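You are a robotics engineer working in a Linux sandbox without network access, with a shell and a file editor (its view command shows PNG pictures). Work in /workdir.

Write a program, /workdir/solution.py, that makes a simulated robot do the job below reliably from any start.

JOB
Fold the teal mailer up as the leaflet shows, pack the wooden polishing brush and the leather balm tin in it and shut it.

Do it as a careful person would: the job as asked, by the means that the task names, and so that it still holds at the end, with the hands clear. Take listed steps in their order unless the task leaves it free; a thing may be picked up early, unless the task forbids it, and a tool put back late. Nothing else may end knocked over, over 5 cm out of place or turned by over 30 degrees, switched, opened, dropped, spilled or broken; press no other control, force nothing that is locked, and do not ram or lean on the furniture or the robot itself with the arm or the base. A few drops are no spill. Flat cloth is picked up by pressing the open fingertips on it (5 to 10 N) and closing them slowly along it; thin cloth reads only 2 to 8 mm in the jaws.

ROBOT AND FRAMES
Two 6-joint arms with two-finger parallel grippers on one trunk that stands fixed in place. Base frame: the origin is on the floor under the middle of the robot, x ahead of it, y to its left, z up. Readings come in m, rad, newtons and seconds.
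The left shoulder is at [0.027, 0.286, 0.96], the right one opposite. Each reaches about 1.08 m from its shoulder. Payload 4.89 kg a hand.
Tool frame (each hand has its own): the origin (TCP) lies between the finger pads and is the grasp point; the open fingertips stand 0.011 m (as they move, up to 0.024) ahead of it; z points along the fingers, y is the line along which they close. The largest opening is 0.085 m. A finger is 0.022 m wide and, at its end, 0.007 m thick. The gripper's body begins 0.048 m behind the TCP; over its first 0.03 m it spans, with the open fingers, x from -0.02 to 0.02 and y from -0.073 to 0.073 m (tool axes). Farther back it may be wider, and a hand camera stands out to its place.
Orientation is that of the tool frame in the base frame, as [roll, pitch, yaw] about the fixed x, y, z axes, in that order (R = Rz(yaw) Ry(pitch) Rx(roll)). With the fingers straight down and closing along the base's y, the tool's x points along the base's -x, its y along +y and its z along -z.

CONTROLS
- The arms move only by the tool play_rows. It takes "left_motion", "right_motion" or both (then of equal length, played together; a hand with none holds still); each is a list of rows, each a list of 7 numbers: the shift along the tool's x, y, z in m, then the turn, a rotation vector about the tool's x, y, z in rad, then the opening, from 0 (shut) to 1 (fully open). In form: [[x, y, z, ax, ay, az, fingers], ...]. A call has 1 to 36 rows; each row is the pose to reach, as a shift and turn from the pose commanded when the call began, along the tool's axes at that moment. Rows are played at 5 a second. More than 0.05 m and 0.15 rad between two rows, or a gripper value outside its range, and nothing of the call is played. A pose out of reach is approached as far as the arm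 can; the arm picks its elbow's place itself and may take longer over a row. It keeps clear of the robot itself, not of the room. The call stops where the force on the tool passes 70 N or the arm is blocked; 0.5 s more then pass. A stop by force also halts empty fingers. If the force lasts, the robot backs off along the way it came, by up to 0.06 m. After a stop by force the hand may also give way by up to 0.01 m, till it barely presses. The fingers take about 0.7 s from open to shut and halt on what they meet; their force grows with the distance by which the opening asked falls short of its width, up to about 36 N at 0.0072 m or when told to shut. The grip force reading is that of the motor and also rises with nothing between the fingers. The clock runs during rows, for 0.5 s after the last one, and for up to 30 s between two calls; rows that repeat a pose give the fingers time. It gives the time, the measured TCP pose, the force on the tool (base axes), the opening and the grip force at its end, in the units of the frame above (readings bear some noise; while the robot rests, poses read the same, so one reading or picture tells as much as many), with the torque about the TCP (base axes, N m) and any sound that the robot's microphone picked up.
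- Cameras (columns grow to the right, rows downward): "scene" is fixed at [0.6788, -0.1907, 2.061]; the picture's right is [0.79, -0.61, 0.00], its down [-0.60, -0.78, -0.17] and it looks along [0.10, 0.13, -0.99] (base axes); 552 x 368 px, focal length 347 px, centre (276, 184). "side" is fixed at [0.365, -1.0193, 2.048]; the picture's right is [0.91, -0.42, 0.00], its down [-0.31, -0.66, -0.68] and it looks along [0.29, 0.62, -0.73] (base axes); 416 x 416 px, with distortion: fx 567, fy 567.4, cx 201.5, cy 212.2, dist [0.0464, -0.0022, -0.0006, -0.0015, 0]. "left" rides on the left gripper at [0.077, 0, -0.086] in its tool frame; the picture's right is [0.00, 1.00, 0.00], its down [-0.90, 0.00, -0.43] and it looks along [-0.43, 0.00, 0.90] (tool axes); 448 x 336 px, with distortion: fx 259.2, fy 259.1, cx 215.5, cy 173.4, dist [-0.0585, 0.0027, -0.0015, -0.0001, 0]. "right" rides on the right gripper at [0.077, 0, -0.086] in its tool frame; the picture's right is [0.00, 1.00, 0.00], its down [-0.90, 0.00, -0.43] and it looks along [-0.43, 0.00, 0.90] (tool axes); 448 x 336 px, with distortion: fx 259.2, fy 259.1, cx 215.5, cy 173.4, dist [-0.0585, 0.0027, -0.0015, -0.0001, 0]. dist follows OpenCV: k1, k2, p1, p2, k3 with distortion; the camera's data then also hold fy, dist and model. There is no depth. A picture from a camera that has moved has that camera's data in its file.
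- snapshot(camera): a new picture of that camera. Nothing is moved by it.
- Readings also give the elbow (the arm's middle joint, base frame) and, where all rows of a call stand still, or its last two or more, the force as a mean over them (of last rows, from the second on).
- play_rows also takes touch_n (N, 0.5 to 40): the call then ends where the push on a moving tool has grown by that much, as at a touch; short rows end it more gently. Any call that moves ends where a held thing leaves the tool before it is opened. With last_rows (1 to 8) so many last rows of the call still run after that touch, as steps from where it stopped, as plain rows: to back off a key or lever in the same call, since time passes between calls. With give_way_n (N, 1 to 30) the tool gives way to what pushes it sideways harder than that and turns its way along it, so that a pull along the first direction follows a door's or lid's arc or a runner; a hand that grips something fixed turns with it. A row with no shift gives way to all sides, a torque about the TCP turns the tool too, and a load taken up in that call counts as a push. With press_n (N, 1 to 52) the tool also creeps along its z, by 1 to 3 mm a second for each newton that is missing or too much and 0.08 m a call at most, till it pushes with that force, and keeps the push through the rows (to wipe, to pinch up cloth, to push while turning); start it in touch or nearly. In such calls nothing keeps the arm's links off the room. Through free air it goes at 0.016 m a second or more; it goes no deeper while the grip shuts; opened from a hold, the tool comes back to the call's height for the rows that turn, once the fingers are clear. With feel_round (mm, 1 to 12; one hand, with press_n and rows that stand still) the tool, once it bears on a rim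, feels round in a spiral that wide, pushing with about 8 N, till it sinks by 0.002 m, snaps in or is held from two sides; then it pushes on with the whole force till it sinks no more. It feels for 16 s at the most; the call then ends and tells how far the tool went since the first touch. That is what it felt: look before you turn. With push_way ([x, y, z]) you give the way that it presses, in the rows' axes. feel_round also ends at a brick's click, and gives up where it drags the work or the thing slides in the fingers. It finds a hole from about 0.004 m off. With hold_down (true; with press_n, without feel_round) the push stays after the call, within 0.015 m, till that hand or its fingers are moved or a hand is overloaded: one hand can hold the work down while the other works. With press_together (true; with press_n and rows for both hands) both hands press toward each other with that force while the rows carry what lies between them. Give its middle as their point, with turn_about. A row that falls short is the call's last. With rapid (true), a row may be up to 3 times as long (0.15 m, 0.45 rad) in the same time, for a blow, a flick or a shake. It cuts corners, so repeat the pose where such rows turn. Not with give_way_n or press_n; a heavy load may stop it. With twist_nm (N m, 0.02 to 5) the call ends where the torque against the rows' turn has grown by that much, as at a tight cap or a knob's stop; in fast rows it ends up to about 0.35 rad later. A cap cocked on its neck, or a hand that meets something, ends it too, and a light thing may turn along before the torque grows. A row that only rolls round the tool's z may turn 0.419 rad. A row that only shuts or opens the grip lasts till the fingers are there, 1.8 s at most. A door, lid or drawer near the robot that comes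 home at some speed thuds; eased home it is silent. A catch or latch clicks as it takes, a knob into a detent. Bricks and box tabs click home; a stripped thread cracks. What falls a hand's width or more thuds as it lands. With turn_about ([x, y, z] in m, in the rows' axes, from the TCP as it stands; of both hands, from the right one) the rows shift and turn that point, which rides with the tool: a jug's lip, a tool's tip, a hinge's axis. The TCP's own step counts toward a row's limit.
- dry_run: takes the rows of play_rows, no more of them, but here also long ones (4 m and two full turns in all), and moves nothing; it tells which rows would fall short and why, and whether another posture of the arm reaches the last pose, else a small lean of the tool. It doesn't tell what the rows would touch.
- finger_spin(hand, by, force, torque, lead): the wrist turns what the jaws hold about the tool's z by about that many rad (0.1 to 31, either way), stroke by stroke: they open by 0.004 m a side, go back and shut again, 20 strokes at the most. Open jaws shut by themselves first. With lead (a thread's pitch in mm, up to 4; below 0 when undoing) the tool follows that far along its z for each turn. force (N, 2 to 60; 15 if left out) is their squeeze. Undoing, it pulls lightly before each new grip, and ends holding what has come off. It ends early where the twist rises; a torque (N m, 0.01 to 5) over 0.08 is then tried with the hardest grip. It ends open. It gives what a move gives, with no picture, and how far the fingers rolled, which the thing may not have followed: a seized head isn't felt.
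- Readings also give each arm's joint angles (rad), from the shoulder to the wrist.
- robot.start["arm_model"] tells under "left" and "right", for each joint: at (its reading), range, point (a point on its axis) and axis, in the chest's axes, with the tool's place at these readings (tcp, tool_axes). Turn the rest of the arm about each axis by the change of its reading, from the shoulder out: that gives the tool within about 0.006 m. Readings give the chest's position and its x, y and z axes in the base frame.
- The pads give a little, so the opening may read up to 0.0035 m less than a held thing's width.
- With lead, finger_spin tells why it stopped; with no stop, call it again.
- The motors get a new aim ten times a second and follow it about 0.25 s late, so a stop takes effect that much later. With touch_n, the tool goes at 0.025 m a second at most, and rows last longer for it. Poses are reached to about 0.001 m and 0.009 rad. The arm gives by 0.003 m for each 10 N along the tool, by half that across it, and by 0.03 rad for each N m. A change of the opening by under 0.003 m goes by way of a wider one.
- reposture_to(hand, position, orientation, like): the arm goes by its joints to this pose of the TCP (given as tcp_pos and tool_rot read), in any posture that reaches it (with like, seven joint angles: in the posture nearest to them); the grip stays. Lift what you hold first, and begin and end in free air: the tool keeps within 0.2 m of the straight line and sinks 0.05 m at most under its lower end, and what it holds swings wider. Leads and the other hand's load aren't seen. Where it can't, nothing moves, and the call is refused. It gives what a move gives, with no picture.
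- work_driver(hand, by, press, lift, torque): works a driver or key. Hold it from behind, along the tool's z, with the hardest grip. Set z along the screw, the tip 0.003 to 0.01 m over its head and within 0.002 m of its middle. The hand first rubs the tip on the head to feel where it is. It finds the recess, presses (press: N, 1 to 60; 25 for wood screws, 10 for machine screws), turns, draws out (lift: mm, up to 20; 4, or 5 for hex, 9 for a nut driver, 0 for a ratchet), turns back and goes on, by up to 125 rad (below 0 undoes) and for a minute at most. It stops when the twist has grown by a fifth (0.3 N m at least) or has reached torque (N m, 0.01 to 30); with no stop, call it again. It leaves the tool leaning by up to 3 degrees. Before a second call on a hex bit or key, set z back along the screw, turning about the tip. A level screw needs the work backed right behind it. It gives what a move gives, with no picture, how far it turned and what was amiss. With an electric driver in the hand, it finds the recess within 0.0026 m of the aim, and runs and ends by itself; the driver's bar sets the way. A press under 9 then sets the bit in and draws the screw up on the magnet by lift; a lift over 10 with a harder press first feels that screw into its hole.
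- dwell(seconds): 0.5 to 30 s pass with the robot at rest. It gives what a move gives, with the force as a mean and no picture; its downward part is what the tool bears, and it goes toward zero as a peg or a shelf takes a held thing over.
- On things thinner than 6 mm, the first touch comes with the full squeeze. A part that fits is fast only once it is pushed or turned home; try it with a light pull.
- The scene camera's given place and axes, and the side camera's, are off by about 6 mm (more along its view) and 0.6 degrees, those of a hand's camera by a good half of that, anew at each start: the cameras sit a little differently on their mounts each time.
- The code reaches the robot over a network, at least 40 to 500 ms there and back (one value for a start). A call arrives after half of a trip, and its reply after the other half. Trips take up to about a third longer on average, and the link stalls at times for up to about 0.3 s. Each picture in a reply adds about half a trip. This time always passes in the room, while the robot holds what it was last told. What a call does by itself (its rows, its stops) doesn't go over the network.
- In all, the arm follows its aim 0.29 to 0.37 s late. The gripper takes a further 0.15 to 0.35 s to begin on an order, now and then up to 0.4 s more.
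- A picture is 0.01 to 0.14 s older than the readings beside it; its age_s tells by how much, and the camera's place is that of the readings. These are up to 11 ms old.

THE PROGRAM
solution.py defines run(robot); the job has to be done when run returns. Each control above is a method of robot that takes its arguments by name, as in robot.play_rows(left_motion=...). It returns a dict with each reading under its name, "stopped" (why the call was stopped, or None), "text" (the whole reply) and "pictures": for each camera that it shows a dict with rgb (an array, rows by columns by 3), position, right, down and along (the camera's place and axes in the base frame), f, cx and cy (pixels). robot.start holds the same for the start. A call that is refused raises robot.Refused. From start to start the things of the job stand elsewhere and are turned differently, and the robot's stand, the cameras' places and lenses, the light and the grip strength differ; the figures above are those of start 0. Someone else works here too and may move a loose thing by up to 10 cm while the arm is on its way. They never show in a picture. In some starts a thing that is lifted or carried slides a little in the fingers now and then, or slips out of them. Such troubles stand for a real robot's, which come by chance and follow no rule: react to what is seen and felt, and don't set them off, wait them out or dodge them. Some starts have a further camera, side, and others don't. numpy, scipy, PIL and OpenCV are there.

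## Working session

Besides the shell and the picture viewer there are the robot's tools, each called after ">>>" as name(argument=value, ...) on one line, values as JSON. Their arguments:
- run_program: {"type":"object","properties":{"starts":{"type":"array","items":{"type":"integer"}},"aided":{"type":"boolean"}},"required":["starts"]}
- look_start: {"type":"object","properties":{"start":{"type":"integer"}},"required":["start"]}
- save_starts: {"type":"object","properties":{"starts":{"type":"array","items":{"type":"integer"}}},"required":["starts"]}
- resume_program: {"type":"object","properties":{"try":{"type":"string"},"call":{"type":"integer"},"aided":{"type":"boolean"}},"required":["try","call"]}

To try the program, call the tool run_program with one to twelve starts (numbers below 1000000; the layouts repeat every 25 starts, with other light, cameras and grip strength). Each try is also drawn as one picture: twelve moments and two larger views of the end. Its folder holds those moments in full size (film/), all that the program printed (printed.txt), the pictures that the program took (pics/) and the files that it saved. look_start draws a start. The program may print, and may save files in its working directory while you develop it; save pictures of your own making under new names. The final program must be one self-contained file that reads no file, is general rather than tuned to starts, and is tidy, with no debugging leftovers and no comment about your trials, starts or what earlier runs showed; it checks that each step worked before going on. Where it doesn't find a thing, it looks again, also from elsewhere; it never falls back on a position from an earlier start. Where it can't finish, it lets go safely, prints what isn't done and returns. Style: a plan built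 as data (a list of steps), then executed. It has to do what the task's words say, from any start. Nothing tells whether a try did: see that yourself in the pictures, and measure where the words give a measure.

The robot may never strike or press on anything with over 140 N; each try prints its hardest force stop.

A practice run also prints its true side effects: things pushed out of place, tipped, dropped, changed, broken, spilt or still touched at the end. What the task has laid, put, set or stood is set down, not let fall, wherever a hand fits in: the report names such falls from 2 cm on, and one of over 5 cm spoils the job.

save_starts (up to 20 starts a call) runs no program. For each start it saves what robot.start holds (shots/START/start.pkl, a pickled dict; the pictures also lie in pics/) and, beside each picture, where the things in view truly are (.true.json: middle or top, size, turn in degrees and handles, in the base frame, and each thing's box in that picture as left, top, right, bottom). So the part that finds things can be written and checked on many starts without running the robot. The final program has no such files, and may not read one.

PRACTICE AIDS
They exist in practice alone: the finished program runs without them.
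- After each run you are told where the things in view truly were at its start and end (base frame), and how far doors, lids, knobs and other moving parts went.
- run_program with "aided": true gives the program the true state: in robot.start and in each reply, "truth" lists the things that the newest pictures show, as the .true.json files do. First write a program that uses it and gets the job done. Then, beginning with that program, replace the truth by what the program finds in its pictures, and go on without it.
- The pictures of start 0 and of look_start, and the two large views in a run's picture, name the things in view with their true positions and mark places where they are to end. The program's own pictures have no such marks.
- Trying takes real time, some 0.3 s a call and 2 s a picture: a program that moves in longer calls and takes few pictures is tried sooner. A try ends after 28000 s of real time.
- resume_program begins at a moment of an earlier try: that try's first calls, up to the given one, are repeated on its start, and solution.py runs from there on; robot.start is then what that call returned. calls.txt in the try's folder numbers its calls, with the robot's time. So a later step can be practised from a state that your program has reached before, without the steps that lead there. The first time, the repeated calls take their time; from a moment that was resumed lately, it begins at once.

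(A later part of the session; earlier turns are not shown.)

```bash
cd /workdir; cat src/e_pack.py src/f_job.py src/g_plan.py devu.py
```

```text
class Item:
    """A thing to pack: its size (mm), how it is held and where it goes in the mailer."""

    def __init__(self, name, hand, size, colour, shape, place, camera, lean):
        self.name, self.hand, (self.length, self.width, self.height) = name, hand, size
        self.colour, self.shape = colour, shape
        self.place, self.camera, self.lean = place, camera, lean

    def grip(self, frame, gap, back=0.0):
        """The hand's pose on the item that lies in `frame`, raised by `back`: straight up at first, then along the fingers."""
        ahead = (self.length - self.width) * 0.08 - max(0, back - 36) * np.tan(np.radians(self.lean))
        return frame.pose((ahead, 0, self.height - 14 + back), 180, (-self.lean, 0), gap)

    def packed(self, box):
        return Frame(*box.world((*self.place, CARD)), box.yaw + self.camera - 180)


BRUSH = Item("wooden polishing brush", "right", (110, 32, 29), wood, rounded_block(110, 32, 19, 29, 4), (4, 24), 232, 15)
TIN = Item("leather balm tin", "left", (54, 54, 24), green, disc(47, 24), (23, -37), 144, 20)


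def lies_inside(item, frame, box):
    """Whether the item lies on the mailer's floor, clear of where the flap and the wings come down."""
    u, v, _ = box.local(frame.world(item.shape * item.length / np.ptp(item.shape[:, 0]))).T
    return u.min() > -54 and u.max() < 62 and abs(v).max() < 88


def pick(job, item):
    """Finds the item, takes aim from close by and grips it."""
    hands, hand = job.hands, item.hand
    frame = job.find(item)
    inside = job.over_floor(frame.origin)
    bearing = item.packed(job.box).yaw if inside else job.edge.yaw
    for back in (150, 70, 70, 70, 70):
        turn = (frame.yaw - bearing + 90) % 180 - 90 if item.length > item.width else 0
        aimed = Frame(*frame.origin, bearing + turn)
        hands.one(hand, [item.grip(aimed, JAWS, back + 30 * inside)])
        frame = locate(item, job.views(hand), job.state, aimed.origin[2] * 1000, job.within_reach)
        if frame is None:
            raise Failed(f"the {item.name} is not where it was")
        job.log_item(item, frame, back)
        if back < 100 and np.linalg.norm(frame.origin - aimed.origin) < 0.008:
            break
    frame.yaw = aimed.yaw + ((frame.yaw - aimed.yaw + 90) % 180 - 90 if item.length > item.width else 0)
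    wide, grip = item.width + (12 if inside else 26), item.grip(frame, item.width)
    hands.one(hand, [item.grip(frame, wide, 70), item.grip(frame, wide, 24)])
    if hands.one(hand, [(*grip[:2], wide)], step=5, touch_n=10):
        raise Failed(f"a finger met something beside the {item.name}")
    hands.one(hand, [shut(grip)] * 2)
    job.log('gripped')
    if abs(hands.width(hand) - item.width + 2) > 6:
        raise Failed(f"the {item.name} is not squarely in the jaws")
    hands.carrying = True
    hands.one(hand, [shut(lifted(grip, 15))])
    return inside


def put(job, item, from_inside):
    """Carries the item in over the rim and lowers it till it touches the floor."""
    hands, hand, goal = job.hands, item.hand, item.packed(job.box)

    def carried(u, v, w):
        return shut(item.grip(Frame(*job.box.world((u, SIDE[hand] * v, w)), goal.yaw), item.width))

    def above(height):
        return shut(item.grip(goal, item.width, height))
    way_in = [carried(0, 215, 15), carried(-35, 185, HEIGHT + 20), carried(-35, 60, HEIGHT + 20), above(HEIGHT + 15)]
    hands.one(hand, ([] if from_inside else way_in) + [above(36), above(15)], step=25)
    job.log('over')
    if hands.width(hand) < item.width - 10:
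        raise Failed(f"the {item.name} has slipped out")
    hands.one(hand, [above(-7)], step=2, touch_n=4)
    job.log('down')
    p, R, _ = hands.aim[hand]
    hands.carrying = False
    hands.one(hand, [(p, R, item.width + 7)] * 2)
    job.log('open')
    hands.one(hand, [item.grip(goal, item.width + 7, 30), item.grip(goal, item.width + 7, 100),
                     job.box.pose((-80, 220, 150), 180, (-15, 0), item.width + 7, side=SIDE[hand])])
    job.log('out')


def pack(job, item):
    hands = job.hands
    try:
        put(job, item, pick(job, item))
    except Failed:
        if hands.width(item.hand) < item.width - 10 or "left the tool" in (hands.reply["stopped"] or ""):
            p, R, _ = hands.aim[item.hand]
            hands.carrying = False
            hands.one(item.hand, [(p - R[:, 2] * 0.11, R, item.width)])
            hands.trail = []
        raise


TABLE_HEIGHT = 760.0    # where the search for the counter's height begins, mm
WORK_SIDE = -35.0       # the mailer is folded this far to the left of the robot's middle, mm
OVERVIEW = ((-110, 120, 280), 140, (-23, 19))     # where the hands wait and watch: place, camera's bearing, lean
SURVEY = (((0, 120, 230), 90, (0, 10)), ((-10, 140, 230), 220, (0, 0)), OVERVIEW)


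class Job:
    """What the robot knows of the mailer, the counter and its cameras, and its ways of finding out."""

    def __init__(self, robot):
        self.robot, self.hands = robot, Hands(robot)
        self.state = {**dict.fromkeys(["x", "y", "yaw", *MAILER.names], 0.0), "z": TABLE_HEIGHT}
        self.edge = None
        self.sights = []

    @property
    def box(self):
        return Frame(*(self.state[key] / 1000 for key in "xyz"), self.state["yaw"])

    @box.setter
    def box(self, frame):
        self.state.update(x=frame.origin[0] * 1000, y=frame.origin[1] * 1000, yaw=frame.yaw)

    def station(self, depth, beside=None):
        """The place square to the counter's edge and this far behind it."""
        return Frame(*self.edge.world((depth, self.edge.local(beside.origin)[1] if beside else WORK_SIDE, 0)), self.edge.yaw)

    def over_floor(self, point):
        u, v, _ = self.box.local(point)
        return abs(u) < HALF_DEPTH and abs(v) < HALF_WIDTH

    def within_reach(self, point):
        u, v, _ = self.edge.local(point)
        return 0 < u < 480 and abs(v) < 600

    def views(self, *names):
        return [View(name, self.robot.snapshot(camera=name)["pictures"][name], self.hands.width(name) if name in HANDS else None)
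                for name in names]

    def stand(self, place, camera, lean):
        """Brings both open hands to mirrored posts above the mailer."""
        frame = Frame(*self.box.origin, 0)
        self.hands.move(**{hand: [frame.pose(place, camera, lean, JAWS, side=SIDE[hand])] for hand in HANDS})
        self.hands.trail = [dict(self.hands.aim)]

    def look(self, result=None):
        """Stands back and sees how the mailer is now; `result` is what the last step should have changed."""
        for _ in range(3):
            self.stand(*OVERVIEW)
            self.sights = self.views(*HANDS)
            state = track(self.state, self.sights, result or {})
            self.log_look(state, result)
            if agreement(state, self.sights) > 0.6:
                self.state = state
                return
            self.state = search(self.state, self.views("scene"), self.state["yaw"] + np.arange(-60, 61, 15))
            if not self.within_reach(self.box.origin):
                break
        raise Failed("the mailer does not show as it should")

    def glance(self):
        """Whether the mailer still lies where it was seen, judged from where the hands are."""
        views = self.views(*HANDS)
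        seen = refine(self.state, views, {"x": 10, "y": 10, "yaw": 5})
        dprint('   glance', round(agreement(seen, views), 2), [round(seen[k] - self.state[k], 1) for k in ("x", "y", "yaw")])
        return agreement(seen, views) > 0.45 and all(abs(seen[key] - self.state[key]) < 3 for key in ("x", "y", "yaw"))

    def packed(self, item):
        """Where the last look shows the item in the mailer, or None."""
        return locate(item, self.sights, self.state, self.state["z"] + CARD, self.over_floor)

    def find(self, item):
        """Looks for the item in the mailer, then on the counter: from afar, then with its hand from several posts."""
        frame = self.packed(item) or locate(item, self.views("scene"), self.state, self.state["z"], self.within_reach)
        for u, v in ((40, 290), (130, 420), (-60, 220), (-60, 420)):
            if frame is None:
                post = Frame(*self.box.origin, 0).pose((u, v, 300), 180, (0, 0), JAWS, side=SIDE[item.hand])
                self.hands.one(item.hand, [post])
                frame = locate(item, self.views(item.hand), self.state, self.state["z"], self.within_reach)
        if frame is None:
            raise Failed(f"the {item.name} is nowhere to be seen")
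        return frame


def spot_sheet(job):
    """Finds the flat mailer roughly, taking the arms out of the way if they hide it."""
    for aside in (None, 400, 560):
        if aside:
            stance = Frame(0.45, 0, 1.15, 0)
            job.hands.move(**{hand: [stance.pose((0, aside, 0), 180, (-20, 0), JAWS, side=SIDE[hand])] for hand in HANDS})
        for name in ("scene", *HANDS):
            views = job.views(name)
            state = search(job.state, views, range(-180, 180, 15), z=40)
            state = refine(state, views, {"x": 50, "y": 50, "z": 50, "yaw": 20})
            found, due = evidence(state, views).sum(1)
            if found > max(120, 0.6 * due):
                return state
    raise Failed("the mailer is nowhere to be seen")


def feel_height(job):
    """The counter's height, from a light touch on the card (mm)."""
    hands = job.hands
    hands.one("left", [job.box.pose((0, 30, w), 180) for w in (40, 12)])
    for w in (-2, -6, -10):
        hands.one("left", [job.box.pose((0, 30, w), 180)], step=5)
        hands.wait(0.5)
        if hands.force("left")[2] > 6:
            height = hands.measured("left")[0][2] * 1000 - tip_reach(0) - CARD + 0.5
            hands.one("left", [job.box.pose((0, 60, 100), 180)])
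            return height
    raise Failed("the fingers did not meet the mailer")


def survey(job):
    """Views the flat mailer from all sides. Its known shape tells how the cameras sit."""
    job.state = spot_sheet(job)
    views = []
    for post in SURVEY:
        job.stand(*post)
        views += job.views(*HANDS)
    state = climb(job.state, lambda trial: overlap(trial, views), {"x": 16, "y": 16, "z": 8, "yaw": 4})
    state = refine(state, views, {"x": 50, "y": 50, "z": 20, "yaw": 20})
    views += job.views("scene")
    spread = {(name, k): (2.5 if k < 3 else 0.25) * (1 if name in HANDS else 2.5) for name in (*HANDS, "scene") for k in range(6)}
    spread.update(x=50, y=50, yaw=20)
    state = refine(state, views, {**spread, "z": 20}, (9, 9, 6, 4, 3, 2, 2))
    dprint('survey', {k: round(float(state[k]), 1) for k in ("x", "y", "z", "yaw")}, [round(float(agreement(state, [v])), 2) for v in views])
    if min(agreement(state, [view]) for view in views[:-1]) < 0.7:
        raise Failed("the views of the mailer do not agree")
    job.state = state
    job.state = refine({**state, "z": feel_height(job)}, views, spread, (3, 2, 2))
    job.edge = counter_edge(job.state, views)
    dprint('edge', job.edge.origin, job.edge.yaw)


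def bring(job, depth, slack, turn):
    """Slides the mailer till it lies `depth` behind the counter's edge and square to it, within `slack` mm and `turn` degrees."""
    for _ in range(5):
        u, v, _ = job.edge.local(job.box.origin)
        askew = abs(job.box.yaw - job.edge.yaw)
        if abs(u - depth) < slack and askew < turn and abs(v - WORK_SIDE) < 30 + 90 * (job.state["back wall"] > 30):
            return
        if job.state["front wall"] < 30:
            square_up(job, depth)
        elif u - depth > max(slack / 2, 5 * (askew - turn)):
            draw_forward(job, "right", depth)
        else:
            push_back(job, "right", max(depth, u + 5 * askew + 10))
        job.look()
    raise Failed("the mailer would not slide into place")


class Step(NamedTuple):
    what: str
    action: Callable
    arguments: tuple = ()
    station: tuple = ()     # where the mailer has to lie first: depth behind the edge, slack (mm), slack (degrees)
    result: dict = {}       # the crease angles that the step leaves
    slack: float = 16.0     # how many degrees these may fall short
    inside: tuple = ()      # what has to lie in the mailer afterwards


def ears(side, angle):
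    return {f"{side} front ear": angle, f"{side} back ear": angle}


def side_wall(side, outer, top, inner):
    return {f"{side} outer wall": outer, f"{side} wall top": top, f"{side} inner wall": inner}


PLAN = [
    Step("find the mailer", survey),
    Step("raise the back wall", raise_back_wall, (), (66, 7, 4), {"back wall": 77}),
    Step("raise the front wall", raise_front_wall, (), (66, 25, 20), {"front wall": 79}),
    Step("fold the right ears in", fold_ears, ("right",), (66, 40, 22), ears("right", 80)),
    Step("fold the left ears in", fold_ears, ("left",), (66, 40, 22), ears("left", 80)),
    Step("crease the left side wall", crease_side, ("left",), (32, 4, 2), side_wall("left", 52, 20, 13)),
    Step("lock the left side wall", lock_side, ("left",), (32, 30, 10),
         {"front wall": 89, "back wall": 86, **ears("left", 90), **side_wall("left", 90, 93, 87)}),
    Step("lock the right side wall", lock_side, ("right",), (32, 9, 4), {**ears("right", 90), **side_wall("right", 90, 93, 87)}),
    Step("fold the left wing in", fold_wing, ("left",), (78, 12, 6), {"left wing": 101}, 11),
    Step("fold the right wing in", fold_wing, ("right",), (78, 20, 10), {"right wing": 101}, 11),
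    Step("crease the tuck flap", fold_tuck_flap, ("right",), (78, 20, 10), {"tuck flap": 44}, 10),
    Step("pack the polishing brush", pack, (BRUSH,), (78, 30, 12), inside=(BRUSH,)),
    Step("pack the balm tin", pack, (TIN,), (78, 30, 12), inside=(TIN,)),
    Step("shut the lid", shut_lid, ("right",), (78, 30, 12), {"back wall": 91, "lid": 91, "tuck flap": 88}, 7),
]
TRIES = 4


def shortfall(job, step):
    """What the last look shows to be missing from the step's result."""
    folds = [f"the {name} stands at {job.state[name]:.0f} degrees" for name, angle in step.result.items()
             if job.state[name] < angle - step.slack]
    things = [f"the {item.name} does not lie well in the mailer" for item in step.inside
              for frame in [job.packed(item)] if frame is None or not lies_inside(item, frame, job.box)]
    return folds + things


def perform(job, step):
    """Does the step and checks it, several times if need be. True if it is done."""
    for _ in range(TRIES):
        troubles = []
        try:
            if step.station:
                bring(job, *step.station)
            step.action(job, *step.arguments)
        except (Failed, job.robot.Refused) as trouble:
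            troubles.append(str(trouble))
            job.hands.retrace()
        if job.edge:
            if step.station:
                job.look(step.result)
            missing = shortfall(job, step)
            if not missing:
                return True
            troubles += missing
        print(f"Trying to {step.what}: {'; '.join(troubles)}.")
    return False


def run(robot):
    job, left_to_do = Job(robot), list(PLAN)
    try:
        while left_to_do and perform(job, left_to_do[0]):
            left_to_do.pop(0)
    except (Failed, robot.Refused) as trouble:
        print(f"Stopping: {trouble}.")
    if left_to_do:
        print("Not done: " + ", ".join(step.what for step in left_to_do) + ".")
    else:
        print("The mailer is folded, packed and shut.")
import builtins, pickle
def dprint(*a):
    with open('log.txt','a') as f: builtins.print(*a,file=f)
SHN={n:(''.join(w[0] for w in n.split()) if n[:4] in('left','righ') else n[0].upper()) for n in MAILER.names[1:]}
def _truth(r): return {t['name']:t for t in r.get('truth',[])}
def _tr(s):
    T=_truth(s.hands.reply); m=T.get('teal mailer')
    if not m: return ''
    return f" TRUE {s.box.local(m['centre']).round().astype(int).tolist()},{m['yaw']+90-s.box.yaw:.0f} "+' '.join(f"{k}={T[t]['now']:.0f}" for n,k in SHN.items() for t in ['teal mailer '+n.replace('wing','lid wing')] if t in T and abs(T[t]['now'])>1.5)
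def _log(s,tag):
    r=s.hands.reply
    dprint(f"{tag} t={r.get('t',0):.0f}",'L',s.hands.force('left').round().astype(int).tolist(),'R',s.hands.force('right').round().astype(int).tolist(),*[h[0]+str(d.round().astype(int).tolist()) for h in HANDS for d in [(s.hands.measured(h)[0]-s.hands.aim[h][0])*1000] if abs(d).max()>1.5],f"w {s.hands.width('left'):.0f} {s.hands.width('right'):.0f}",*[l[:110] for l in r['text'].split('\n') if 'heard' in l],_tr(s))
def _look(s,st,res):
    s.n=getattr(s,'n',0)+1
    dprint(f"== look{s.n} t={s.hands.reply['t']:.0f} {st['x']:.0f},{st['y']:.0f},{st['yaw']:.1f} a={agreement(st,s.sights):.2f}",' '.join(f'{k}={st[n]:.0f}' for n,k in SHN.items() if abs(st[n])>3),_tr(s))
    pickle.dump(dict(before=s.state,state=st,result=res),open(f'state{s.n:02d}.pkl','wb'))
Job.log=_log; Job.log_look=_look
Job.log_item=lambda s,it,f,b: dprint('   ',it.name,b,(f.origin*1000).round(1),round(f.yaw,1))
```

```bash
cd /workdir; for s in 10 13; do echo "=== $s"; cat runs/033_start$s/printed.txt | tail -8; grep -n -A40 "wooden polishing brush 150" runs/033_start$s/log.txt | cut -c1-170 | head -42; done
```

```text
=== 10
Trying to pack the polishing brush: the wooden polishing brush is not squarely in the jaws; the wooden polishing brush does not lie well in the mailer.
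The mailer is folded, packed and shut.
69:    wooden polishing brush 150 [ 747.2 -351.1  820.3] 164.8
70-    wooden polishing brush 70 [ 745.7 -351.5  820.3] 164.9
71-   STOP t: 355.0
72-left_tcp_pos: [0.5596, 0.0797, 1.1102]
73-left_tool_rot: [3.136, 0.522, 2.442]
74-left_contact_force: [-0.2, 0.5, 0.5]
75-left_wrist_torque: [-0.01, -0.03, 0.03]
76-left_width: 0.0847
77-left_grasp_force: 0.0
78-left_joint angles: [0.295, 0.003, 0.0, 1.857, 2 [-0.  0.  0.] [ 0.  0. -0.]
79-   STOP t: 356.2
80-left_tcp_pos: [0.5595, 0.0797, 1.1102]
81-left_tool_rot: [3.136, 0.522, 2.442]
82-left_contact_force: [1.0, -0.4, 0.1]
83-left_wrist_torque: [-0.01, -0.02, 0.0]
84-left_width: 0.0847
85-left_grasp_force: 0.1
86-left_joint angles: [0.295, 0.003, 0.0, 1.857, 2. [ 1. -0.  0.] [ 0. -1. -0.]
87-   STOP t: 357.9
88-left_tcp_pos: [0.5595, 0.0796, 1.1102]
89-left_tool_rot: [3.136, 0.522, 2.442]
90-left_contact_force: [0.4, -1.1, -0.3]
91-left_wrist_torque: [0.01, 0.01, -0.01]
92-left_width: 0.0847
93-left_grasp_force: 0.1
94-left_joint angles: [0.295, 0.003, 0.0, 1.857, 2 [ 0. -1. -0.] [ 0. -1. -0.]
95-gripped t=358 L [0, -1, 0] R [0, -1, 0] w 85 0  TRUE [-1, -1, 1],-1 T=44 lfe=90 lw=101 lwt=92 rfe=90 rbe=90 rw=101 row=90 rwt=93 riw=87
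96-   STOP t: 361.1
97-left_tcp_pos: [0.5613, 0.0789, 1.1103]
98-left_tool_rot: [3.136, 0.522, 2.442]
99-left_contact_force: [0.4, -0.4, 0.8]
100-left_wrist_torque: [-0.01, -0.02, -0.02]
101-left_width: 0.0847
102-left_grasp_force: 0.1
103-left_joint angles: [0.295, 0.009, 0.0, 1.852,  [ 0. -0.  1.] [0. 0. 0.]
104-== look15 t=361 675,-45,0.6 a=0.89 F=84 B=83 T=45 lfe=90 lbe=90 lw=98 low=89 lwt=93 liw=87 rfe=90 rbe=90 rw=103 row=91 rwt=93 riw=87  TRUE [-1, -1, 1],-1 F=86 T=44 lf
105:    wooden polishing brush 150 [ 746.6 -351.   820.3] 165.0
106-    wooden polishing brush 70 [ 746.  -350.9  820.3] 164.7
107-gripped t=379 L [-1, 0, 1] R [0, 0, 0] w 85 32  TRUE [0, 0, 1],-1 T=44 lfe=90 lw=101 lwt=92 rfe=90 rbe=90 rw=101 row=90 rwt=93 riw=87
108-over t=386 L [-1, 0, 0] R [0, -1, -1] w 85 32  TRUE [0, 0, 1],-1 F=86 B=85 lfe=90 lbe=90 lw=101 low=90 lwt=92 liw=88 row=90 rwt=93 riw=87
109-   STOP stopped in row 10 (right hand): the force on the tool changed by as much as was asked; the commanded pose now lies on the row's line, as far along as the tool
110-down t=389 L [0, -1, 0] R [0, 1, 1] w 85 32  TRUE [0, 0, 1],-1 F=86 B=85 lfe=90 lbe=90 lw=101 low=90 lwt=92 liw=88 row=90 rwt=93 riw=87
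=== 13
Trying to pack the polishing brush: the wooden polishing brush is not squarely in the jaws; the wooden polishing brush does not lie well in the mailer.
Trying to pack the polishing brush: the wooden polishing brush is not squarely in the jaws; the wooden polishing brush does not lie well in the mailer.
The mailer is folded, packed and shut.
69:    wooden polishing brush 150 [ 766.5 -373.9  820. ] 161.0
70-    wooden polishing brush 70 [ 766.2 -374.1  820. ] 161.3
71-   STOP t: 360.0
72-left_tcp_pos: [0.5605, 0.081, 1.1089]
73-left_tool_rot: [3.138, 0.52, 2.447]
74-left_contact_force: [0.1, 0.2, -0.3]
75-left_wrist_torque: [0.01, 0.02, -0.03]
76-left_width: 0.085
77-left_grasp_force: 0.1
78-left_joint angles: [0.291, 0.005, 0.0, 1.857, 2.349 [ 0.  0. -0.] [ 1.  0. -0.]
79-   STOP t: 361.3
80-left_tcp_pos: [0.5604, 0.0809, 1.109]
81-left_tool_rot: [3.138, 0.52, 2.445]
82-left_contact_force: [-0.2, 0.2, 0.9]
83-left_wrist_torque: [0.0, 0.03, 0.02]
84-left_width: 0.085
85-left_grasp_force: 0.1
86-left_joint angles: [0.291, 0.005, 0.0, 1.857, 2.349,  [-0.  0.  1.] [-1.  0.  1.]
87-   STOP t: 363.2
88-left_tcp_pos: [0.5604, 0.081, 1.1089]
89-left_tool_rot: [3.138, 0.52, 2.447]
90-left_contact_force: [0.2, 0.3, 0.1]
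91-left_wrist_torque: [0.01, -0.01, -0.01]
92-left_width: 0.085
93-left_grasp_force: 0.1
94-left_joint angles: [0.291, 0.005, 0.0, 1.857, 2.349 [0. 0. 0.] [ 0.  0. -0.]
95-gripped t=363 L [0, 0, 0] R [0, 0, 0] w 85 0  TRUE [-1, 0, 1],-0 T=43 lfe=90 lw=102 lwt=91 rfe=90 rbe=90 rw=101 row=90 rwt=92 riw=87
96-   STOP t: 366.5
97-left_tcp_pos: [0.5628, 0.0785, 1.109]
98-left_tool_rot: [3.138, 0.52, 2.445]
99-left_contact_force: [0.3, -0.5, -0.2]
100-left_wrist_torque: [0.04, 0.0, 0.02]
101-left_width: 0.085
102-left_grasp_force: 0.0
103-left_joint angles: [0.295, 0.012, 0.0, 1.85, 2.349,  [ 0. -0. -0.] [0. 0. 0.]
104-== look15 t=366 677,-46,1.3 a=0.88 F=84 B=84 T=44 lfe=90 lbe=90 lw=99 low=89 lwt=92 liw=87 rfe=90 rbe=90 rw=103 row=91 rwt=92 riw=87  TRUE [-1, 0, 1],-0 F=86 T=43 lfe
105:    wooden polishing brush 150 [ 766.8 -373.5  820. ] 161.0
106-    wooden polishing brush 70 [ 766.6 -373.9  820. ] 161.3
107-   STOP t: 380.8
108-left_tcp_pos: [0.5629, 0.0785, 1.1091]
109-left_tool_rot: [3.138, 0.52, 2.447]
110-left_contact_force: [0.1, -0.4, -0.4]
```

```bash
cd /workdir; ls runs/033_start10 runs/033_start10/pics | head -40; head -5 runs/033_start10/calls.txt | cut -c1-300; awk '$0 ~ /t=?3(4[5-9]|5|6|7)/' runs/033_start10/calls.txt | cut -c1-250 | head -40; grep -c "STOP t:" runs/033_start*/log.txt
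```

```text
runs/033_start10:
calls.txt
film
film.png
log.txt
pics
printed.txt
solution.py
state01.pkl
state02.pkl
state03.pkl
state04.pkl
state05.pkl
state06.pkl
state07.pkl
state08.pkl
state09.pkl
state10.pkl
state11.pkl
state12.pkl
state13.pkl
state14.pkl
state15.pkl
state16.pkl
state17.pkl
state18.pkl

runs/033_start10/pics:
000_left.json
000_left.png
000_right.json
000_right.png
000_scene.json
000_scene.png
000_side.json
000_side.png
001_scene.json
001_scene.png
003_left.json
003_left.png
1 0.1 s snapshot
2 3.6 s play_rows
3 3.7 s snapshot
4 4.0 s snapshot
5 8.1 s play_rows
runs/033_start10/log.txt:4
runs/033_start11/log.txt:0
runs/033_start13/log.txt:8
runs/033_start14/log.txt:0
runs/033_start15/log.txt:0
runs/033_start17/log.txt:0
runs/033_start18/log.txt:0
runs/033_start3/log.txt:0
runs/033_start4/log.txt:0
runs/033_start6/log.txt:0
runs/033_start7/log.txt:0
runs/033_start9/log.txt:0
```

```bash
cd /workdir; cat runs/033_start10/calls.txt | awk '$2>340 && $2<382' | cut -c1-250; sed -n 104,160p runs/033_start13/log.txt | grep -v "^left_" | cut -c1-200; cat kin.py | head -70
```

```text
150 341.0 s play_rows
151 343.6 s play_rows
152 343.8 s snapshot
153 344.0 s snapshot
154 345.8 s snapshot
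155 348.2 s play_rows
156 348.4 s snapshot
157 349.7 s play_rows
158 349.9 s snapshot
159 355.0 s play_rows
160 356.2 s play_rows
161 357.9 s play_rows
162 359.4 s play_rows
163 361.1 s play_rows
164 361.3 s snapshot
165 361.6 s snapshot
166 362.4 s snapshot
167 367.4 s play_rows
168 367.5 s snapshot
169 368.9 s play_rows
170 369.1 s snapshot
171 374.9 s play_rows
172 376.7 s play_rows
173 378.6 s play_rows
174 379.6 s play_rows
== look15 t=366 677,-46,1.3 a=0.88 F=84 B=84 T=44 lfe=90 lbe=90 lw=99 low=89 lwt=92 liw=87 rfe=90 rbe=90 rw=103 row=91 rwt=92 riw=87  TRUE [-1, 0, 1],-0 F=86 T=43 lfe=90 lbe=90 lw=102 low=90 lwt=91 li
    wooden polishing brush 150 [ 766.8 -373.5  820. ] 161.0
    wooden polishing brush 70 [ 766.6 -373.9  820. ] 161.3
   STOP t: 380.8
   STOP t: 382.1
   STOP t: 383.9
gripped t=384 L [0, 0, 0] R [0, 0, -1] w 85 0  TRUE [-1, 1, 1],-0 T=43 lfe=90 lw=102 lwt=91 rfe=90 rbe=90 rw=101 row=90 rwt=92 riw=87
   STOP t: 387.8
== look16 t=388 677,-46,1.3 a=0.90 F=84 B=84 T=44 lfe=90 lbe=90 lw=99 low=89 lwt=92 liw=87 rfe=90 rbe=90 rw=103 row=91 rwt=92 riw=87  TRUE [-1, 1, 1],-0 F=86 T=43 lfe=90 lbe=90 lw=102 low=90 lwt=91 li
    wooden polishing brush 150 [ 766.7 -373.7  820. ] 161.3
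    wooden polishing brush 70 [ 766.1 -373.8  820. ] 161.3
gripped t=407 L [0, 0, 0] R [0, 1, 0] w 85 32  TRUE [-1, 1, 1],-0 T=43 lfe=90 lw=102 lwt=91 rfe=90 rbe=90 rw=101 row=90 rwt=92 riw=87
over t=415 L [0, -1, 1] R [0, 1, 0] w 85 32  TRUE [-1, 1, 1],-0 F=86 B=86 lfe=90 lbe=90 lw=102 low=90 lwt=91 liw=88 row=90 rwt=92 riw=87
   STOP stopped in row 11 (right hand): the force on the tool changed by as much as was asked; the commanded pose now lies on the row's line, as far along as the tool got [ 0. -0. -0.] [-0. -0. -0.]
down t=418 L [0, 0, 0] R [0, 0, 0] w 85 32  TRUE [-1, 1, 1],-0 F=86 B=86 lfe=90 lbe=90 lw=102 low=90 lwt=91 liw=88 row=90 rwt=92 riw=87
open t=420 L [0, 0, 0] R [0, 0, 0] w 85 39  TRUE [-1, 1, 1],-0 F=86 B=86 lfe=90 lbe=90 lw=102 low=90 lwt=91 liw=88 row=90 rwt=92 riw=87
out t=422 L [0, 0, 0] R [0, 0, 0] w 85 39  TRUE [-1, 1, 1],-0 F=86 T=43 lfe=90 lw=102 lwt=91 rfe=90 rbe=90 rw=101 row=90 rwt=92 riw=87
== look17 t=424 677,-45,1.1 a=0.95 F=85 B=84 T=44 lfe=90 lbe=90 lw=100 low=88 lwt=92 liw=87 rfe=90 rbe=90 rw=102 row=90 rwt=92 riw=87  TRUE [-1, 1, 1],-0 T=43 lfe=90 lw=102 low=90 lwt=91 liw=88 rfe=90
    leather balm tin 150 [768.9 291.7 820. ] 96.2
    leather balm tin 70 [767.7 291.4 820. ] 94.1
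gripped t=439 L [0, 0, 0] R [0, 0, 0] w 54 85  TRUE [-1, 0, 1],-0 T=43 lfe=90 lbe=90 lw=102 low=90 lwt=91 liw=88 rfe=90 rw=101 rwt=92
over t=447 L [0, 0, -1] R [0, 1, 1] w 54 85  TRUE [-1, 0, 1],-0 F=86 B=86 lbe=90 lwt=91 liw=88 rfe=90 rbe=90 rw=101 row=90 rwt=92 riw=87
   STOP stopped in row 11 (left hand): the force on the tool changed by as much as was asked; the commanded pose now lies on the row's line, as far along as the tool got [1. 0. 0.] [ 0. -0.  0.]
down t=450 L [1, 0, 0] R [0, 0, 0] w 54 85  TRUE [-1, 0, 1],-0 F=86 B=86 lbe=90 low=90 liw=88 rfe=90 rbe=90 rw=101 row=90 rwt=92 riw=87
open t=452 L [0, 0, 0] R [0, 0, 0] w 61 85  TRUE [-1, 0, 1],-0 F=86 B=86 lbe=90 low=90 liw=88 rfe=90 rbe=90 rw=101 row=90 rwt=92 riw=87
out t=455 L [1, 0, 0] R [0, 0, 0] w 61 85  TRUE [-1, 0, 1],-0 F=86 T=43 lfe=90 lbe=90 lw=102 low=90 lwt=91 liw=88 rfe=90 rw=101 rwt=92
== look18 t=457 677,-46,1.2 a=0.92 F=84 B=84 T=44 lfe=90 lbe=90 lw=100 low=88 lwt=91 liw=87 rfe=90 rbe=90 rw=103 row=91 rwt=92 riw=87  TRUE [-1, 0, 1],-0 T=43 lfe=90 lw=102 low=90 lwt=91 liw=88 rfe=90
above t=463 L [-2, 0, 16] R [0, 0, 0] l[0, 0, 7] w 0 80  TRUE [-1, 1, 1],-0 F=86 B=86 T=43 lfe=90 lbe=90 lw=102 low=90 lwt=91 liw=88 rw=101 rwt=92
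down t=465 L [-1, 0, 16] R [-1, -1, 4] l[0, 0, 7] r[-2, 0, 2] w 0 64  TRUE [0, 1, 1],-0 F=86 B=91 L=29 T=93 lfe=90 lbe=90 lw=102 low=90 lwt=91 liw=88 rw=101 rwt=92
import numpy as np, pickle
from scipy.spatial.transform import Rotation as Rot
class Arm:
    def __init__(s, m, chest=(0,0,0.96)):
        s.at=np.array(m['at']); s.rng=np.array(m['range']); s.pt=np.array(m['point'])+chest; s.ax=np.array(m['axis'])
        s.tcp=np.array(m['tcp'])+chest; s.R=np.array(m['tool_axes']).T
        s.idx=[0,1,3,4,5,6]
    def fk(s,q):
        R=np.eye(3); t=np.zeros(3); P=[];A=[]
        for i in s.idx:
            a=s.ax[i]/np.linalg.norm(s.ax[i]); P.append(R@s.pt[i]+t); A.append(R@a)
            Ri=Rot.from_rotvec(a*(q[i]-s.at[i])).as_matrix()
            t=t+R@(s.pt[i]-Ri@s.pt[i]); R=R@Ri
        return R@s.tcp+t, R@s.R, np.array(P), np.array(A)
    def ik(s,p,R,q0,it=60):
        q=np.array(q0,float)
        for _ in range(it):
            p1,R1,P,A=s.fk(q)
            e=np.r_[p-p1,0.3*Rot.from_matrix(R@R1.T).as_rotvec()]
            if np.linalg.norm(e)<1e-5: break
            J=np.r_[np.cross(A,p1-P).T,0.3*A.T]
            d=J.T@np.linalg.solve(J@J.T+1e-5*np.eye(6),e)
            d*=min(1,0.3/np.abs(d).max())
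            q[s.idx]+=d; q=np.clip(q,s.rng[:,0],s.rng[:,1])
        return q,np.linalg.norm(e)
def load():
    d=pickle.load(open('/workdir/shots/0/start.pkl','rb'))
    return {h:Arm(d['arm_model'][h]) for h in ('left','right')}
```

View /workdir/runs/033_start13/film.png

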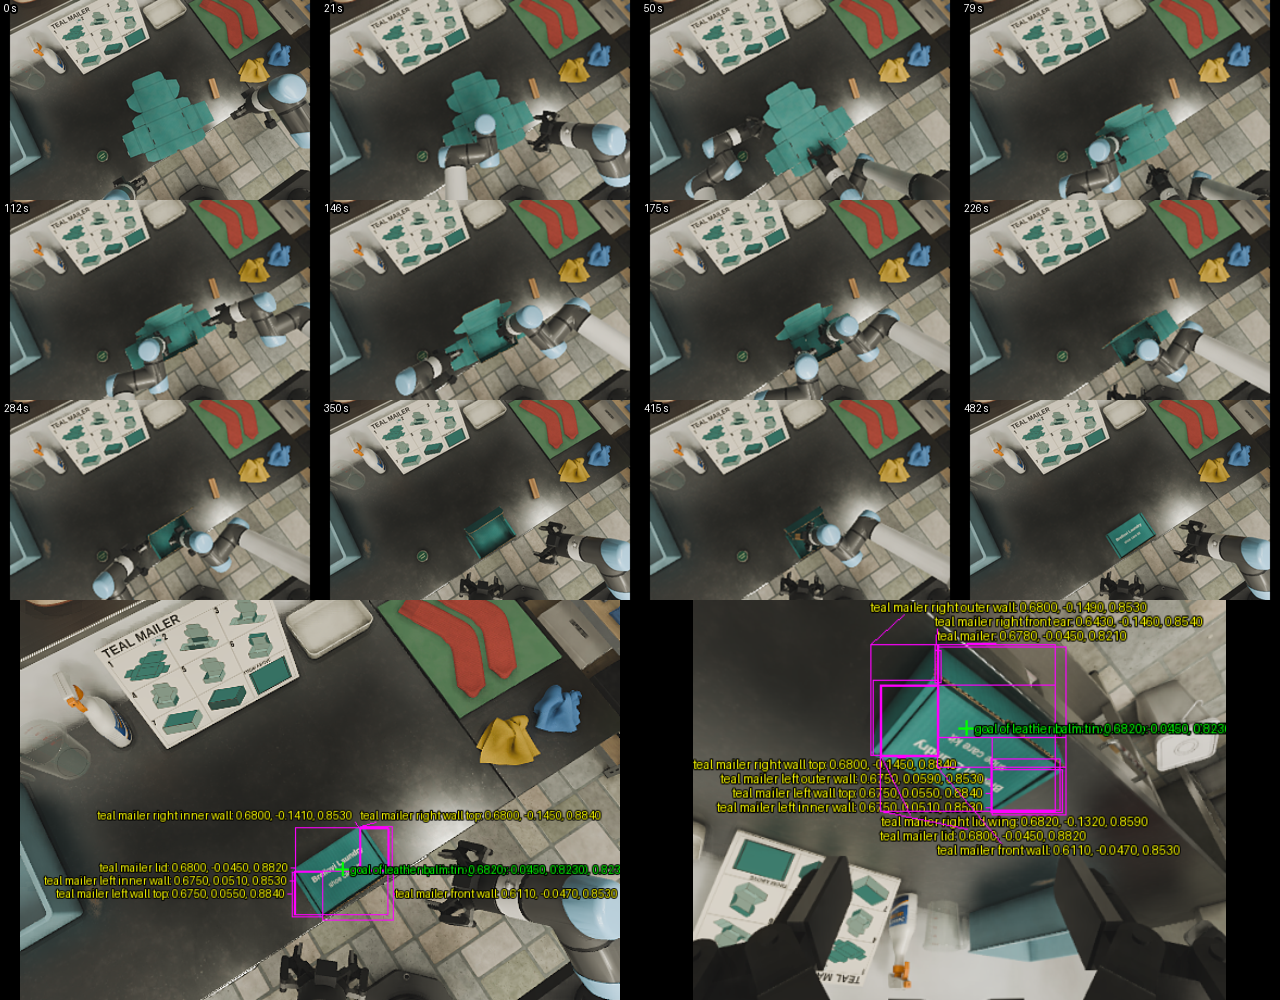

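```bash
cd /workdir; for s in 4 14; do echo "=== $s"; cat runs/033_start$s/printed.txt | tail -8; grep -A60 "leather balm tin 150" runs/033_start$s/log.txt | cut -c1-210 | head -48; done
```

```text
=== 4
Trying to pack the balm tin: stopped in row 15 (left hand): the held thing left the tool; the leather balm tin does not lie well in the mailer.
The mailer is folded, packed and shut.
    leather balm tin 150 [797.6 313.5 820.1] 90.7
    leather balm tin 70 [796.8 313.  820.1] 27.9
gripped t=378 L [0, 0, 0] R [0, 1, 0] w 54 85  TRUE [0, 1, 1],-0 T=44 lbe=90 low=90 lwt=91 liw=88 rfe=90 rw=101 row=90 rwt=92 riw=87
   STOP stopped in row 15 (left hand): the held thing left the tool; the commanded pose is now the measured one [ 0. -1.  1.] [ 0.  0. -0.]
== look15 t=386 674,-50,1.1 a=0.93 F=86 B=84 T=45 lfe=90 lbe=90 lw=100 low=89 lwt=92 liw=87 rfe=90 rbe=90 rw=102 row=91 rwt=92 riw=87  TRUE [0, 1, 1],-0 T=44 lfe=90 lw=101 low=90 lwt=91 liw=88 rfe=90 rw=101 row
    leather balm tin 150 [662.3 159.8 820.1] 85.2
    leather balm tin 70 [661.5 159.6 820.1] 84.5
gripped t=398 L [0, 0, 0] R [0, 0, 0] w 54 85  TRUE [0, 1, 1],-0 F=87 B=86 T=44 lfe=90 lbe=90 lw=101 low=90 lwt=91 liw=88 rw=101 rwt=92
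over t=406 L [0, 0, 0] R [0, 0, -1] w 54 85  TRUE [0, 1, 1],-0 F=87 B=86 lbe=90 lwt=91 liw=88 rfe=90 rbe=90 rw=101 row=90 rwt=92 riw=87
   STOP stopped in row 12 (left hand): the force on the tool changed by as much as was asked; the commanded pose now lies on the row's line, as far along as the tool got [0. 0. 0.] [0. 1. 0.]
down t=410 L [0, 0, 0] R [0, 1, 0] w 54 85  TRUE [0, 1, 1],-0 F=87 B=86 lbe=90 low=90 liw=88 rfe=90 rbe=90 rw=101 row=90 rwt=92 riw=87
open t=411 L [0, 0, 0] R [0, 0, 0] w 62 85  TRUE [0, 1, 1],-0 F=87 B=86 lbe=90 low=90 liw=88 rfe=90 rbe=90 rw=101 row=90 rwt=92 riw=87
out t=414 L [0, 1, 0] R [0, 0, 0] w 62 85  TRUE [0, 1, 1],-0 F=87 T=44 lfe=90 lbe=90 lw=101 low=90 lwt=91 liw=88 rfe=90 rw=101 rwt=92
== look16 t=416 674,-50,1.1 a=0.94 F=86 B=84 T=45 lfe=90 lbe=90 lw=100 low=89 lwt=92 liw=87 rfe=90 rbe=90 rw=102 row=91 rwt=92 riw=87  TRUE [0, 1, 1],-0 T=44 lfe=90 lw=101 low=90 lwt=91 liw=88 rfe=90 rw=101 row
above t=422 L [-1, -1, 14] R [0, 0, 0] l[0, 1, 7] w 0 80  TRUE [0, 1, 1],-0 F=87 B=86 T=44 lfe=90 lbe=90 lw=101 low=90 lwt=91 liw=88 rw=101 rwt=92
down t=424 L [0, -1, 14] R [-2, 1, 4] l[0, 1, 7] r[-2, 0, 1] w 0 64  TRUE [0, 1, 1],-0 F=87 B=91 L=30 T=92 lfe=90 lbe=90 lw=101 low=90 lwt=91 liw=88 rw=101 rwt=92
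pinched t=426 L [1, 0, 14] R [-5, -2, 6] l[0, 2, 7] r[-2, 0, 2] w 0 49  TRUE [1, 1, 1],-0 F=87 B=90 L=51 T=115 lfe=90 lbe=90 lw=101 low=90 lwt=91 liw=88 rw=101 rwt=92
in t=428 L [1, 1, 14] R [-1, -1, 4] l[0, 2, 7] r[-1, 0, 2] w 0 48  TRUE [1, 1, 1],1 F=87 B=89 L=67 T=112 lfe=90 lbe=90 lw=101 low=90 lwt=91 liw=88 rw=101 rwt=92
deep t=430 L [1, 1, 14] R [1, -1, 4] l[0, 2, 7] r[0, 0, 3] w 0 55  TRUE [1, 1, 1],1 F=86 B=91 L=72 T=101 lfe=90 lbe=90 lw=101 low=90 lwt=91 liw=88 rw=101 rwt=92
shut t=432 L [2, 1, 14] R [1, 0, 6] l[0, 2, 7] r[1, 1, 3] w 0 71  TRUE [1, 1, 1],1 F=86 B=91 L=91 T=89 lfe=90 lbe=90 lw=101 low=90 lwt=91 liw=88 rw=101 rwt=92
rel t=437 L [0, -1, 0] R [0, -1, 0] w 0 71  TRUE [1, 1, 1],1 F=86 B=91 L=91 T=89 lfe=90 lbe=90 lw=101 low=90 lwt=91 liw=88 rw=101 rwt=92
== look17 t=439 675,-50,1.7 a=0.89 F=85 B=92 L=91 T=88 lfe=90 lbe=90 lw=100 low=88 lwt=91 liw=87 rfe=90 rbe=90 rw=102 row=91 rwt=92 riw=87  TRUE [1, 1, 1],1 F=86 L=91 lfe=90 lw=101 low=90 lwt=91 liw=88 rfe=90 r
=== 14
Trying to pack the balm tin: stopped in row 9 (left hand): the held thing left the tool; the leather balm tin does not lie well in the mailer.
Trying to shut the lid: the lid stands at 82 degrees.
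The mailer is folded, packed and shut.
    leather balm tin 150 [774.6 296.1 820. ] 84.2
    leather balm tin 70 [773.5 295.4 820. ] 94.1
gripped t=396 L [0, 0, 1] R [-1, 1, -1] w 54 85  TRUE [-1, 1, 1],-0 T=43 lfe=90 lbe=90 lw=101 low=90 lwt=92 liw=87 rfe=90 rw=101 rwt=93
   STOP stopped in row 9 (left hand): the held thing left the tool; the commanded pose is now the measured one [-1.  0.  0.] [ 0. -0.  0.]
== look16 t=403 674,-41,0.3 a=0.95 F=87 B=83 T=44 lfe=90 lbe=90 lw=101 low=91 lwt=92 liw=87 rfe=90 rbe=90 rw=100 row=90 rwt=92 riw=87  TRUE [-1, 1, 1],-0 T=43 lfe=90 lw=101 low=90 lwt=92 liw=87 rfe=90 rw=101 ro
    leather balm tin 150 [754.9 274.7 820. ] 95.1
    leather balm tin 70 [754.3 274.1 820. ] 95.1
gripped t=417 L [1, 0, 0] R [0, 0, 0] w 54 85  TRUE [-1, 0, 1],-0 T=43 lfe=90 lbe=90 lw=101 low=90 lwt=92 liw=87 rfe=90 rw=101 rwt=93
over t=425 L [0, 0, 0] R [0, 0, 0] w 54 85  TRUE [-1, 0, 1],-0 F=88 B=85 lbe=90 lwt=92 liw=87 rfe=90 rbe=90 rw=101 row=90 rwt=93 riw=86
   STOP stopped in row 11 (left hand): the force on the tool changed by as much as was asked; the commanded pose now lies on the row's line, as far along as the tool got [ 0. -0. -0.] [-0.  0.  0.]
down t=428 L [0, 0, 0] R [0, 0, 0] w 54 85  TRUE [-1, 0, 1],-0 F=88 B=85 lbe=90 low=90 liw=87 rfe=90 rbe=90 rw=101 row=90 rwt=93 riw=86
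open t=429 L [0, 0, 0] R [0, 0, 0] w 61 85  TRUE [-1, 0, 1],-0 F=88 B=85 lbe=90 low=90 liw=87 rfe=90 rbe=90 rw=101 row=90 rwt=93 riw=86
out t=432 L [1, 0, 0] R [0, 0, 1] w 61 85  TRUE [-1, 0, 1],-0 F=88 T=43 lfe=90 lbe=90 lw=101 low=90 lwt=92 liw=87 rfe=90 rw=101 rwt=93
== look17 t=434 674,-41,0.3 a=0.96 F=87 B=83 T=44 lfe=90 lbe=90 lw=100 low=90 lwt=92 liw=87 rfe=90 rbe=90 rw=101 row=90 rwt=92 riw=87  TRUE [-1, 0, 1],-0 T=43 lfe=90 lw=101 low=90 lwt=92 liw=87 rfe=90 rw=101 ro
above t=440 L [-1, 0, 14] R [0, 0, 0] l[1, 0, 7] w 0 80  TRUE [-1, 0, 1],-0 F=88 B=85 T=43 lfe=90 lbe=90 lw=101 low=90 lwt=92 liw=87 rw=101 rwt=93
down t=442 L [-1, 0, 14] R [-2, 0, 4] l[1, 0, 7] r[-3, 1, 2] w 0 66  TRUE [-1, 0, 1],-0 F=88 B=91 L=29 T=92 lfe=90 lbe=90 lw=101 low=90 lwt=92 liw=87 rw=101 rwt=93
pinched t=445 L [0, 1, 13] R [-4, 0, 5] l[1, 0, 7] r[-3, 0, 3] w 0 50  TRUE [0, 0, 1],-0 F=88 B=90 L=48 T=115 lfe=90 lbe=90 lw=101 low=90 lwt=92 liw=87 rw=101 rwt=93
in t=447 L [0, 2, 13] R [-1, 2, 5] l[1, 0, 7] r[-2, 0, 4] w 0 48  TRUE [0, 0, 1],1 F=88 B=90 L=64 T=115 lfe=90 lbe=90 lw=101 low=90 lwt=92 liw=87 rw=101 rwt=92
deep t=448 L [0, 1, 13] R [-2, 0, 4] l[1, 1, 7] r[-1, 0, 3] w 0 53  TRUE [0, 0, 1],1 F=88 B=90 L=74 T=103 lfe=90 lbe=90 lw=101 low=90 lwt=92 liw=87 rw=101 rwt=92
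shut t=450 L [0, 0, 14] R [0, 1, 5] l[1, 1, 7] r[-1, 0, 4] w 0 70  TRUE [0, 0, 1],1 F=88 B=91 L=91 T=88 lfe=90 lbe=90 lw=101 low=90 lwt=92 liw=87 rw=101 rwt=92
rel t=455 L [0, -1, 1] R [2, 0, 0] w 0 70  TRUE [0, 0, 1],1 F=88 B=91 L=91 T=88 lfe=90 lbe=90 lw=101 low=90 lwt=92 liw=87 rw=101 rwt=92
== look18 t=458 674,-42,0.6 a=0.93 F=87 B=92 L=82 T=101 lfe=90 lbe=90 lw=100 low=90 lwt=92 liw=87 rfe=90 rbe=90 rw=101 row=91 rwt=92 riw=87  TRUE [0, 0, 1],1 F=88 L=91 lfe=90 lw=101 low=90 lwt=92 liw=87 rfe=90 
above t=467 L [0, 1, 16] R [0, 0, 0] l[2, 0, 7] w 0 80  TRUE [0, 1, 1],0 F=88 B=91 L=91 T=89 lfe=90 lbe=90 lw=101 low=90 lwt=92 liw=87 rw=101 rwt=92
down t=469 L [0, 1, 16] R [0, -1, 0] l[2, 0, 7] w 0 64  TRUE [0, 1, 1],0 F=88 B=91 L=91 T=89 lfe=90 lbe=90 lw=101 low=90 lwt=92 liw=87 rw=101 rwt=92
pinched t=472 L [0, 2, 16] R [1, -1, 0] l[2, 0, 7] w 0 44  TRUE [0, 1, 1],0 F=88 B=91 L=91 T=89 lfe=90 lbe=90 lw=101 low=90 lwt=92 liw=87 rw=101 rwt=92
in t=474 L [1, 0, 17] R [0, 1, -1] l[2, 0, 7] w 0 46  TRUE [0, 1, 1],0 F=88 B=91 L=91 T=89 lfe=90 lbe=90 lw=101 low=90 lwt=92 liw=87 rw=101 rwt=92
deep t=475 L [0, 0, 17] R [0, 0, 0] l[2, 0, 7] w 0 51  TRUE [0, 1, 1],0 F=88 B=91 L=91 T=89 lfe=90 lbe=90 lw=101 low=90 lwt=92 liw=87 rw=101 rwt=92
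shut t=477 L [0, 1, 16] R [2, -2, 7] l[2, 0, 7] r[2, 0, 3] w 0 71  TRUE [0, 1, 1],0 F=88 B=91 L=91 T=88 lfe=90 lbe=90 lw=101 low=90 lwt=92 liw=87 rw=101 rwt=92
rel t=482 L [-1, 0, -1] R [0, -1, 1] w 0 70  TRUE [0, 1, 1],0 F=88 B=91 L=91 T=88 lfe=90 lbe=90 lw=101 low=90 lwt=92 liw=87 rw=101 rwt=92
== look19 t=485 674,-43,0.6 a=0.95 F=87 B=91 L=98 T=98 lfe=90 lbe=90 lw=100 low=89 lwt=92 liw=87 rfe=90 rbe=90 rw=101 row=91 rwt=92 riw=87  TRUE [0, 1, 1],0 F=88 L=91 lfe=90 lw=101 low=90 lwt=92 liw=87 rfe=90 r
```

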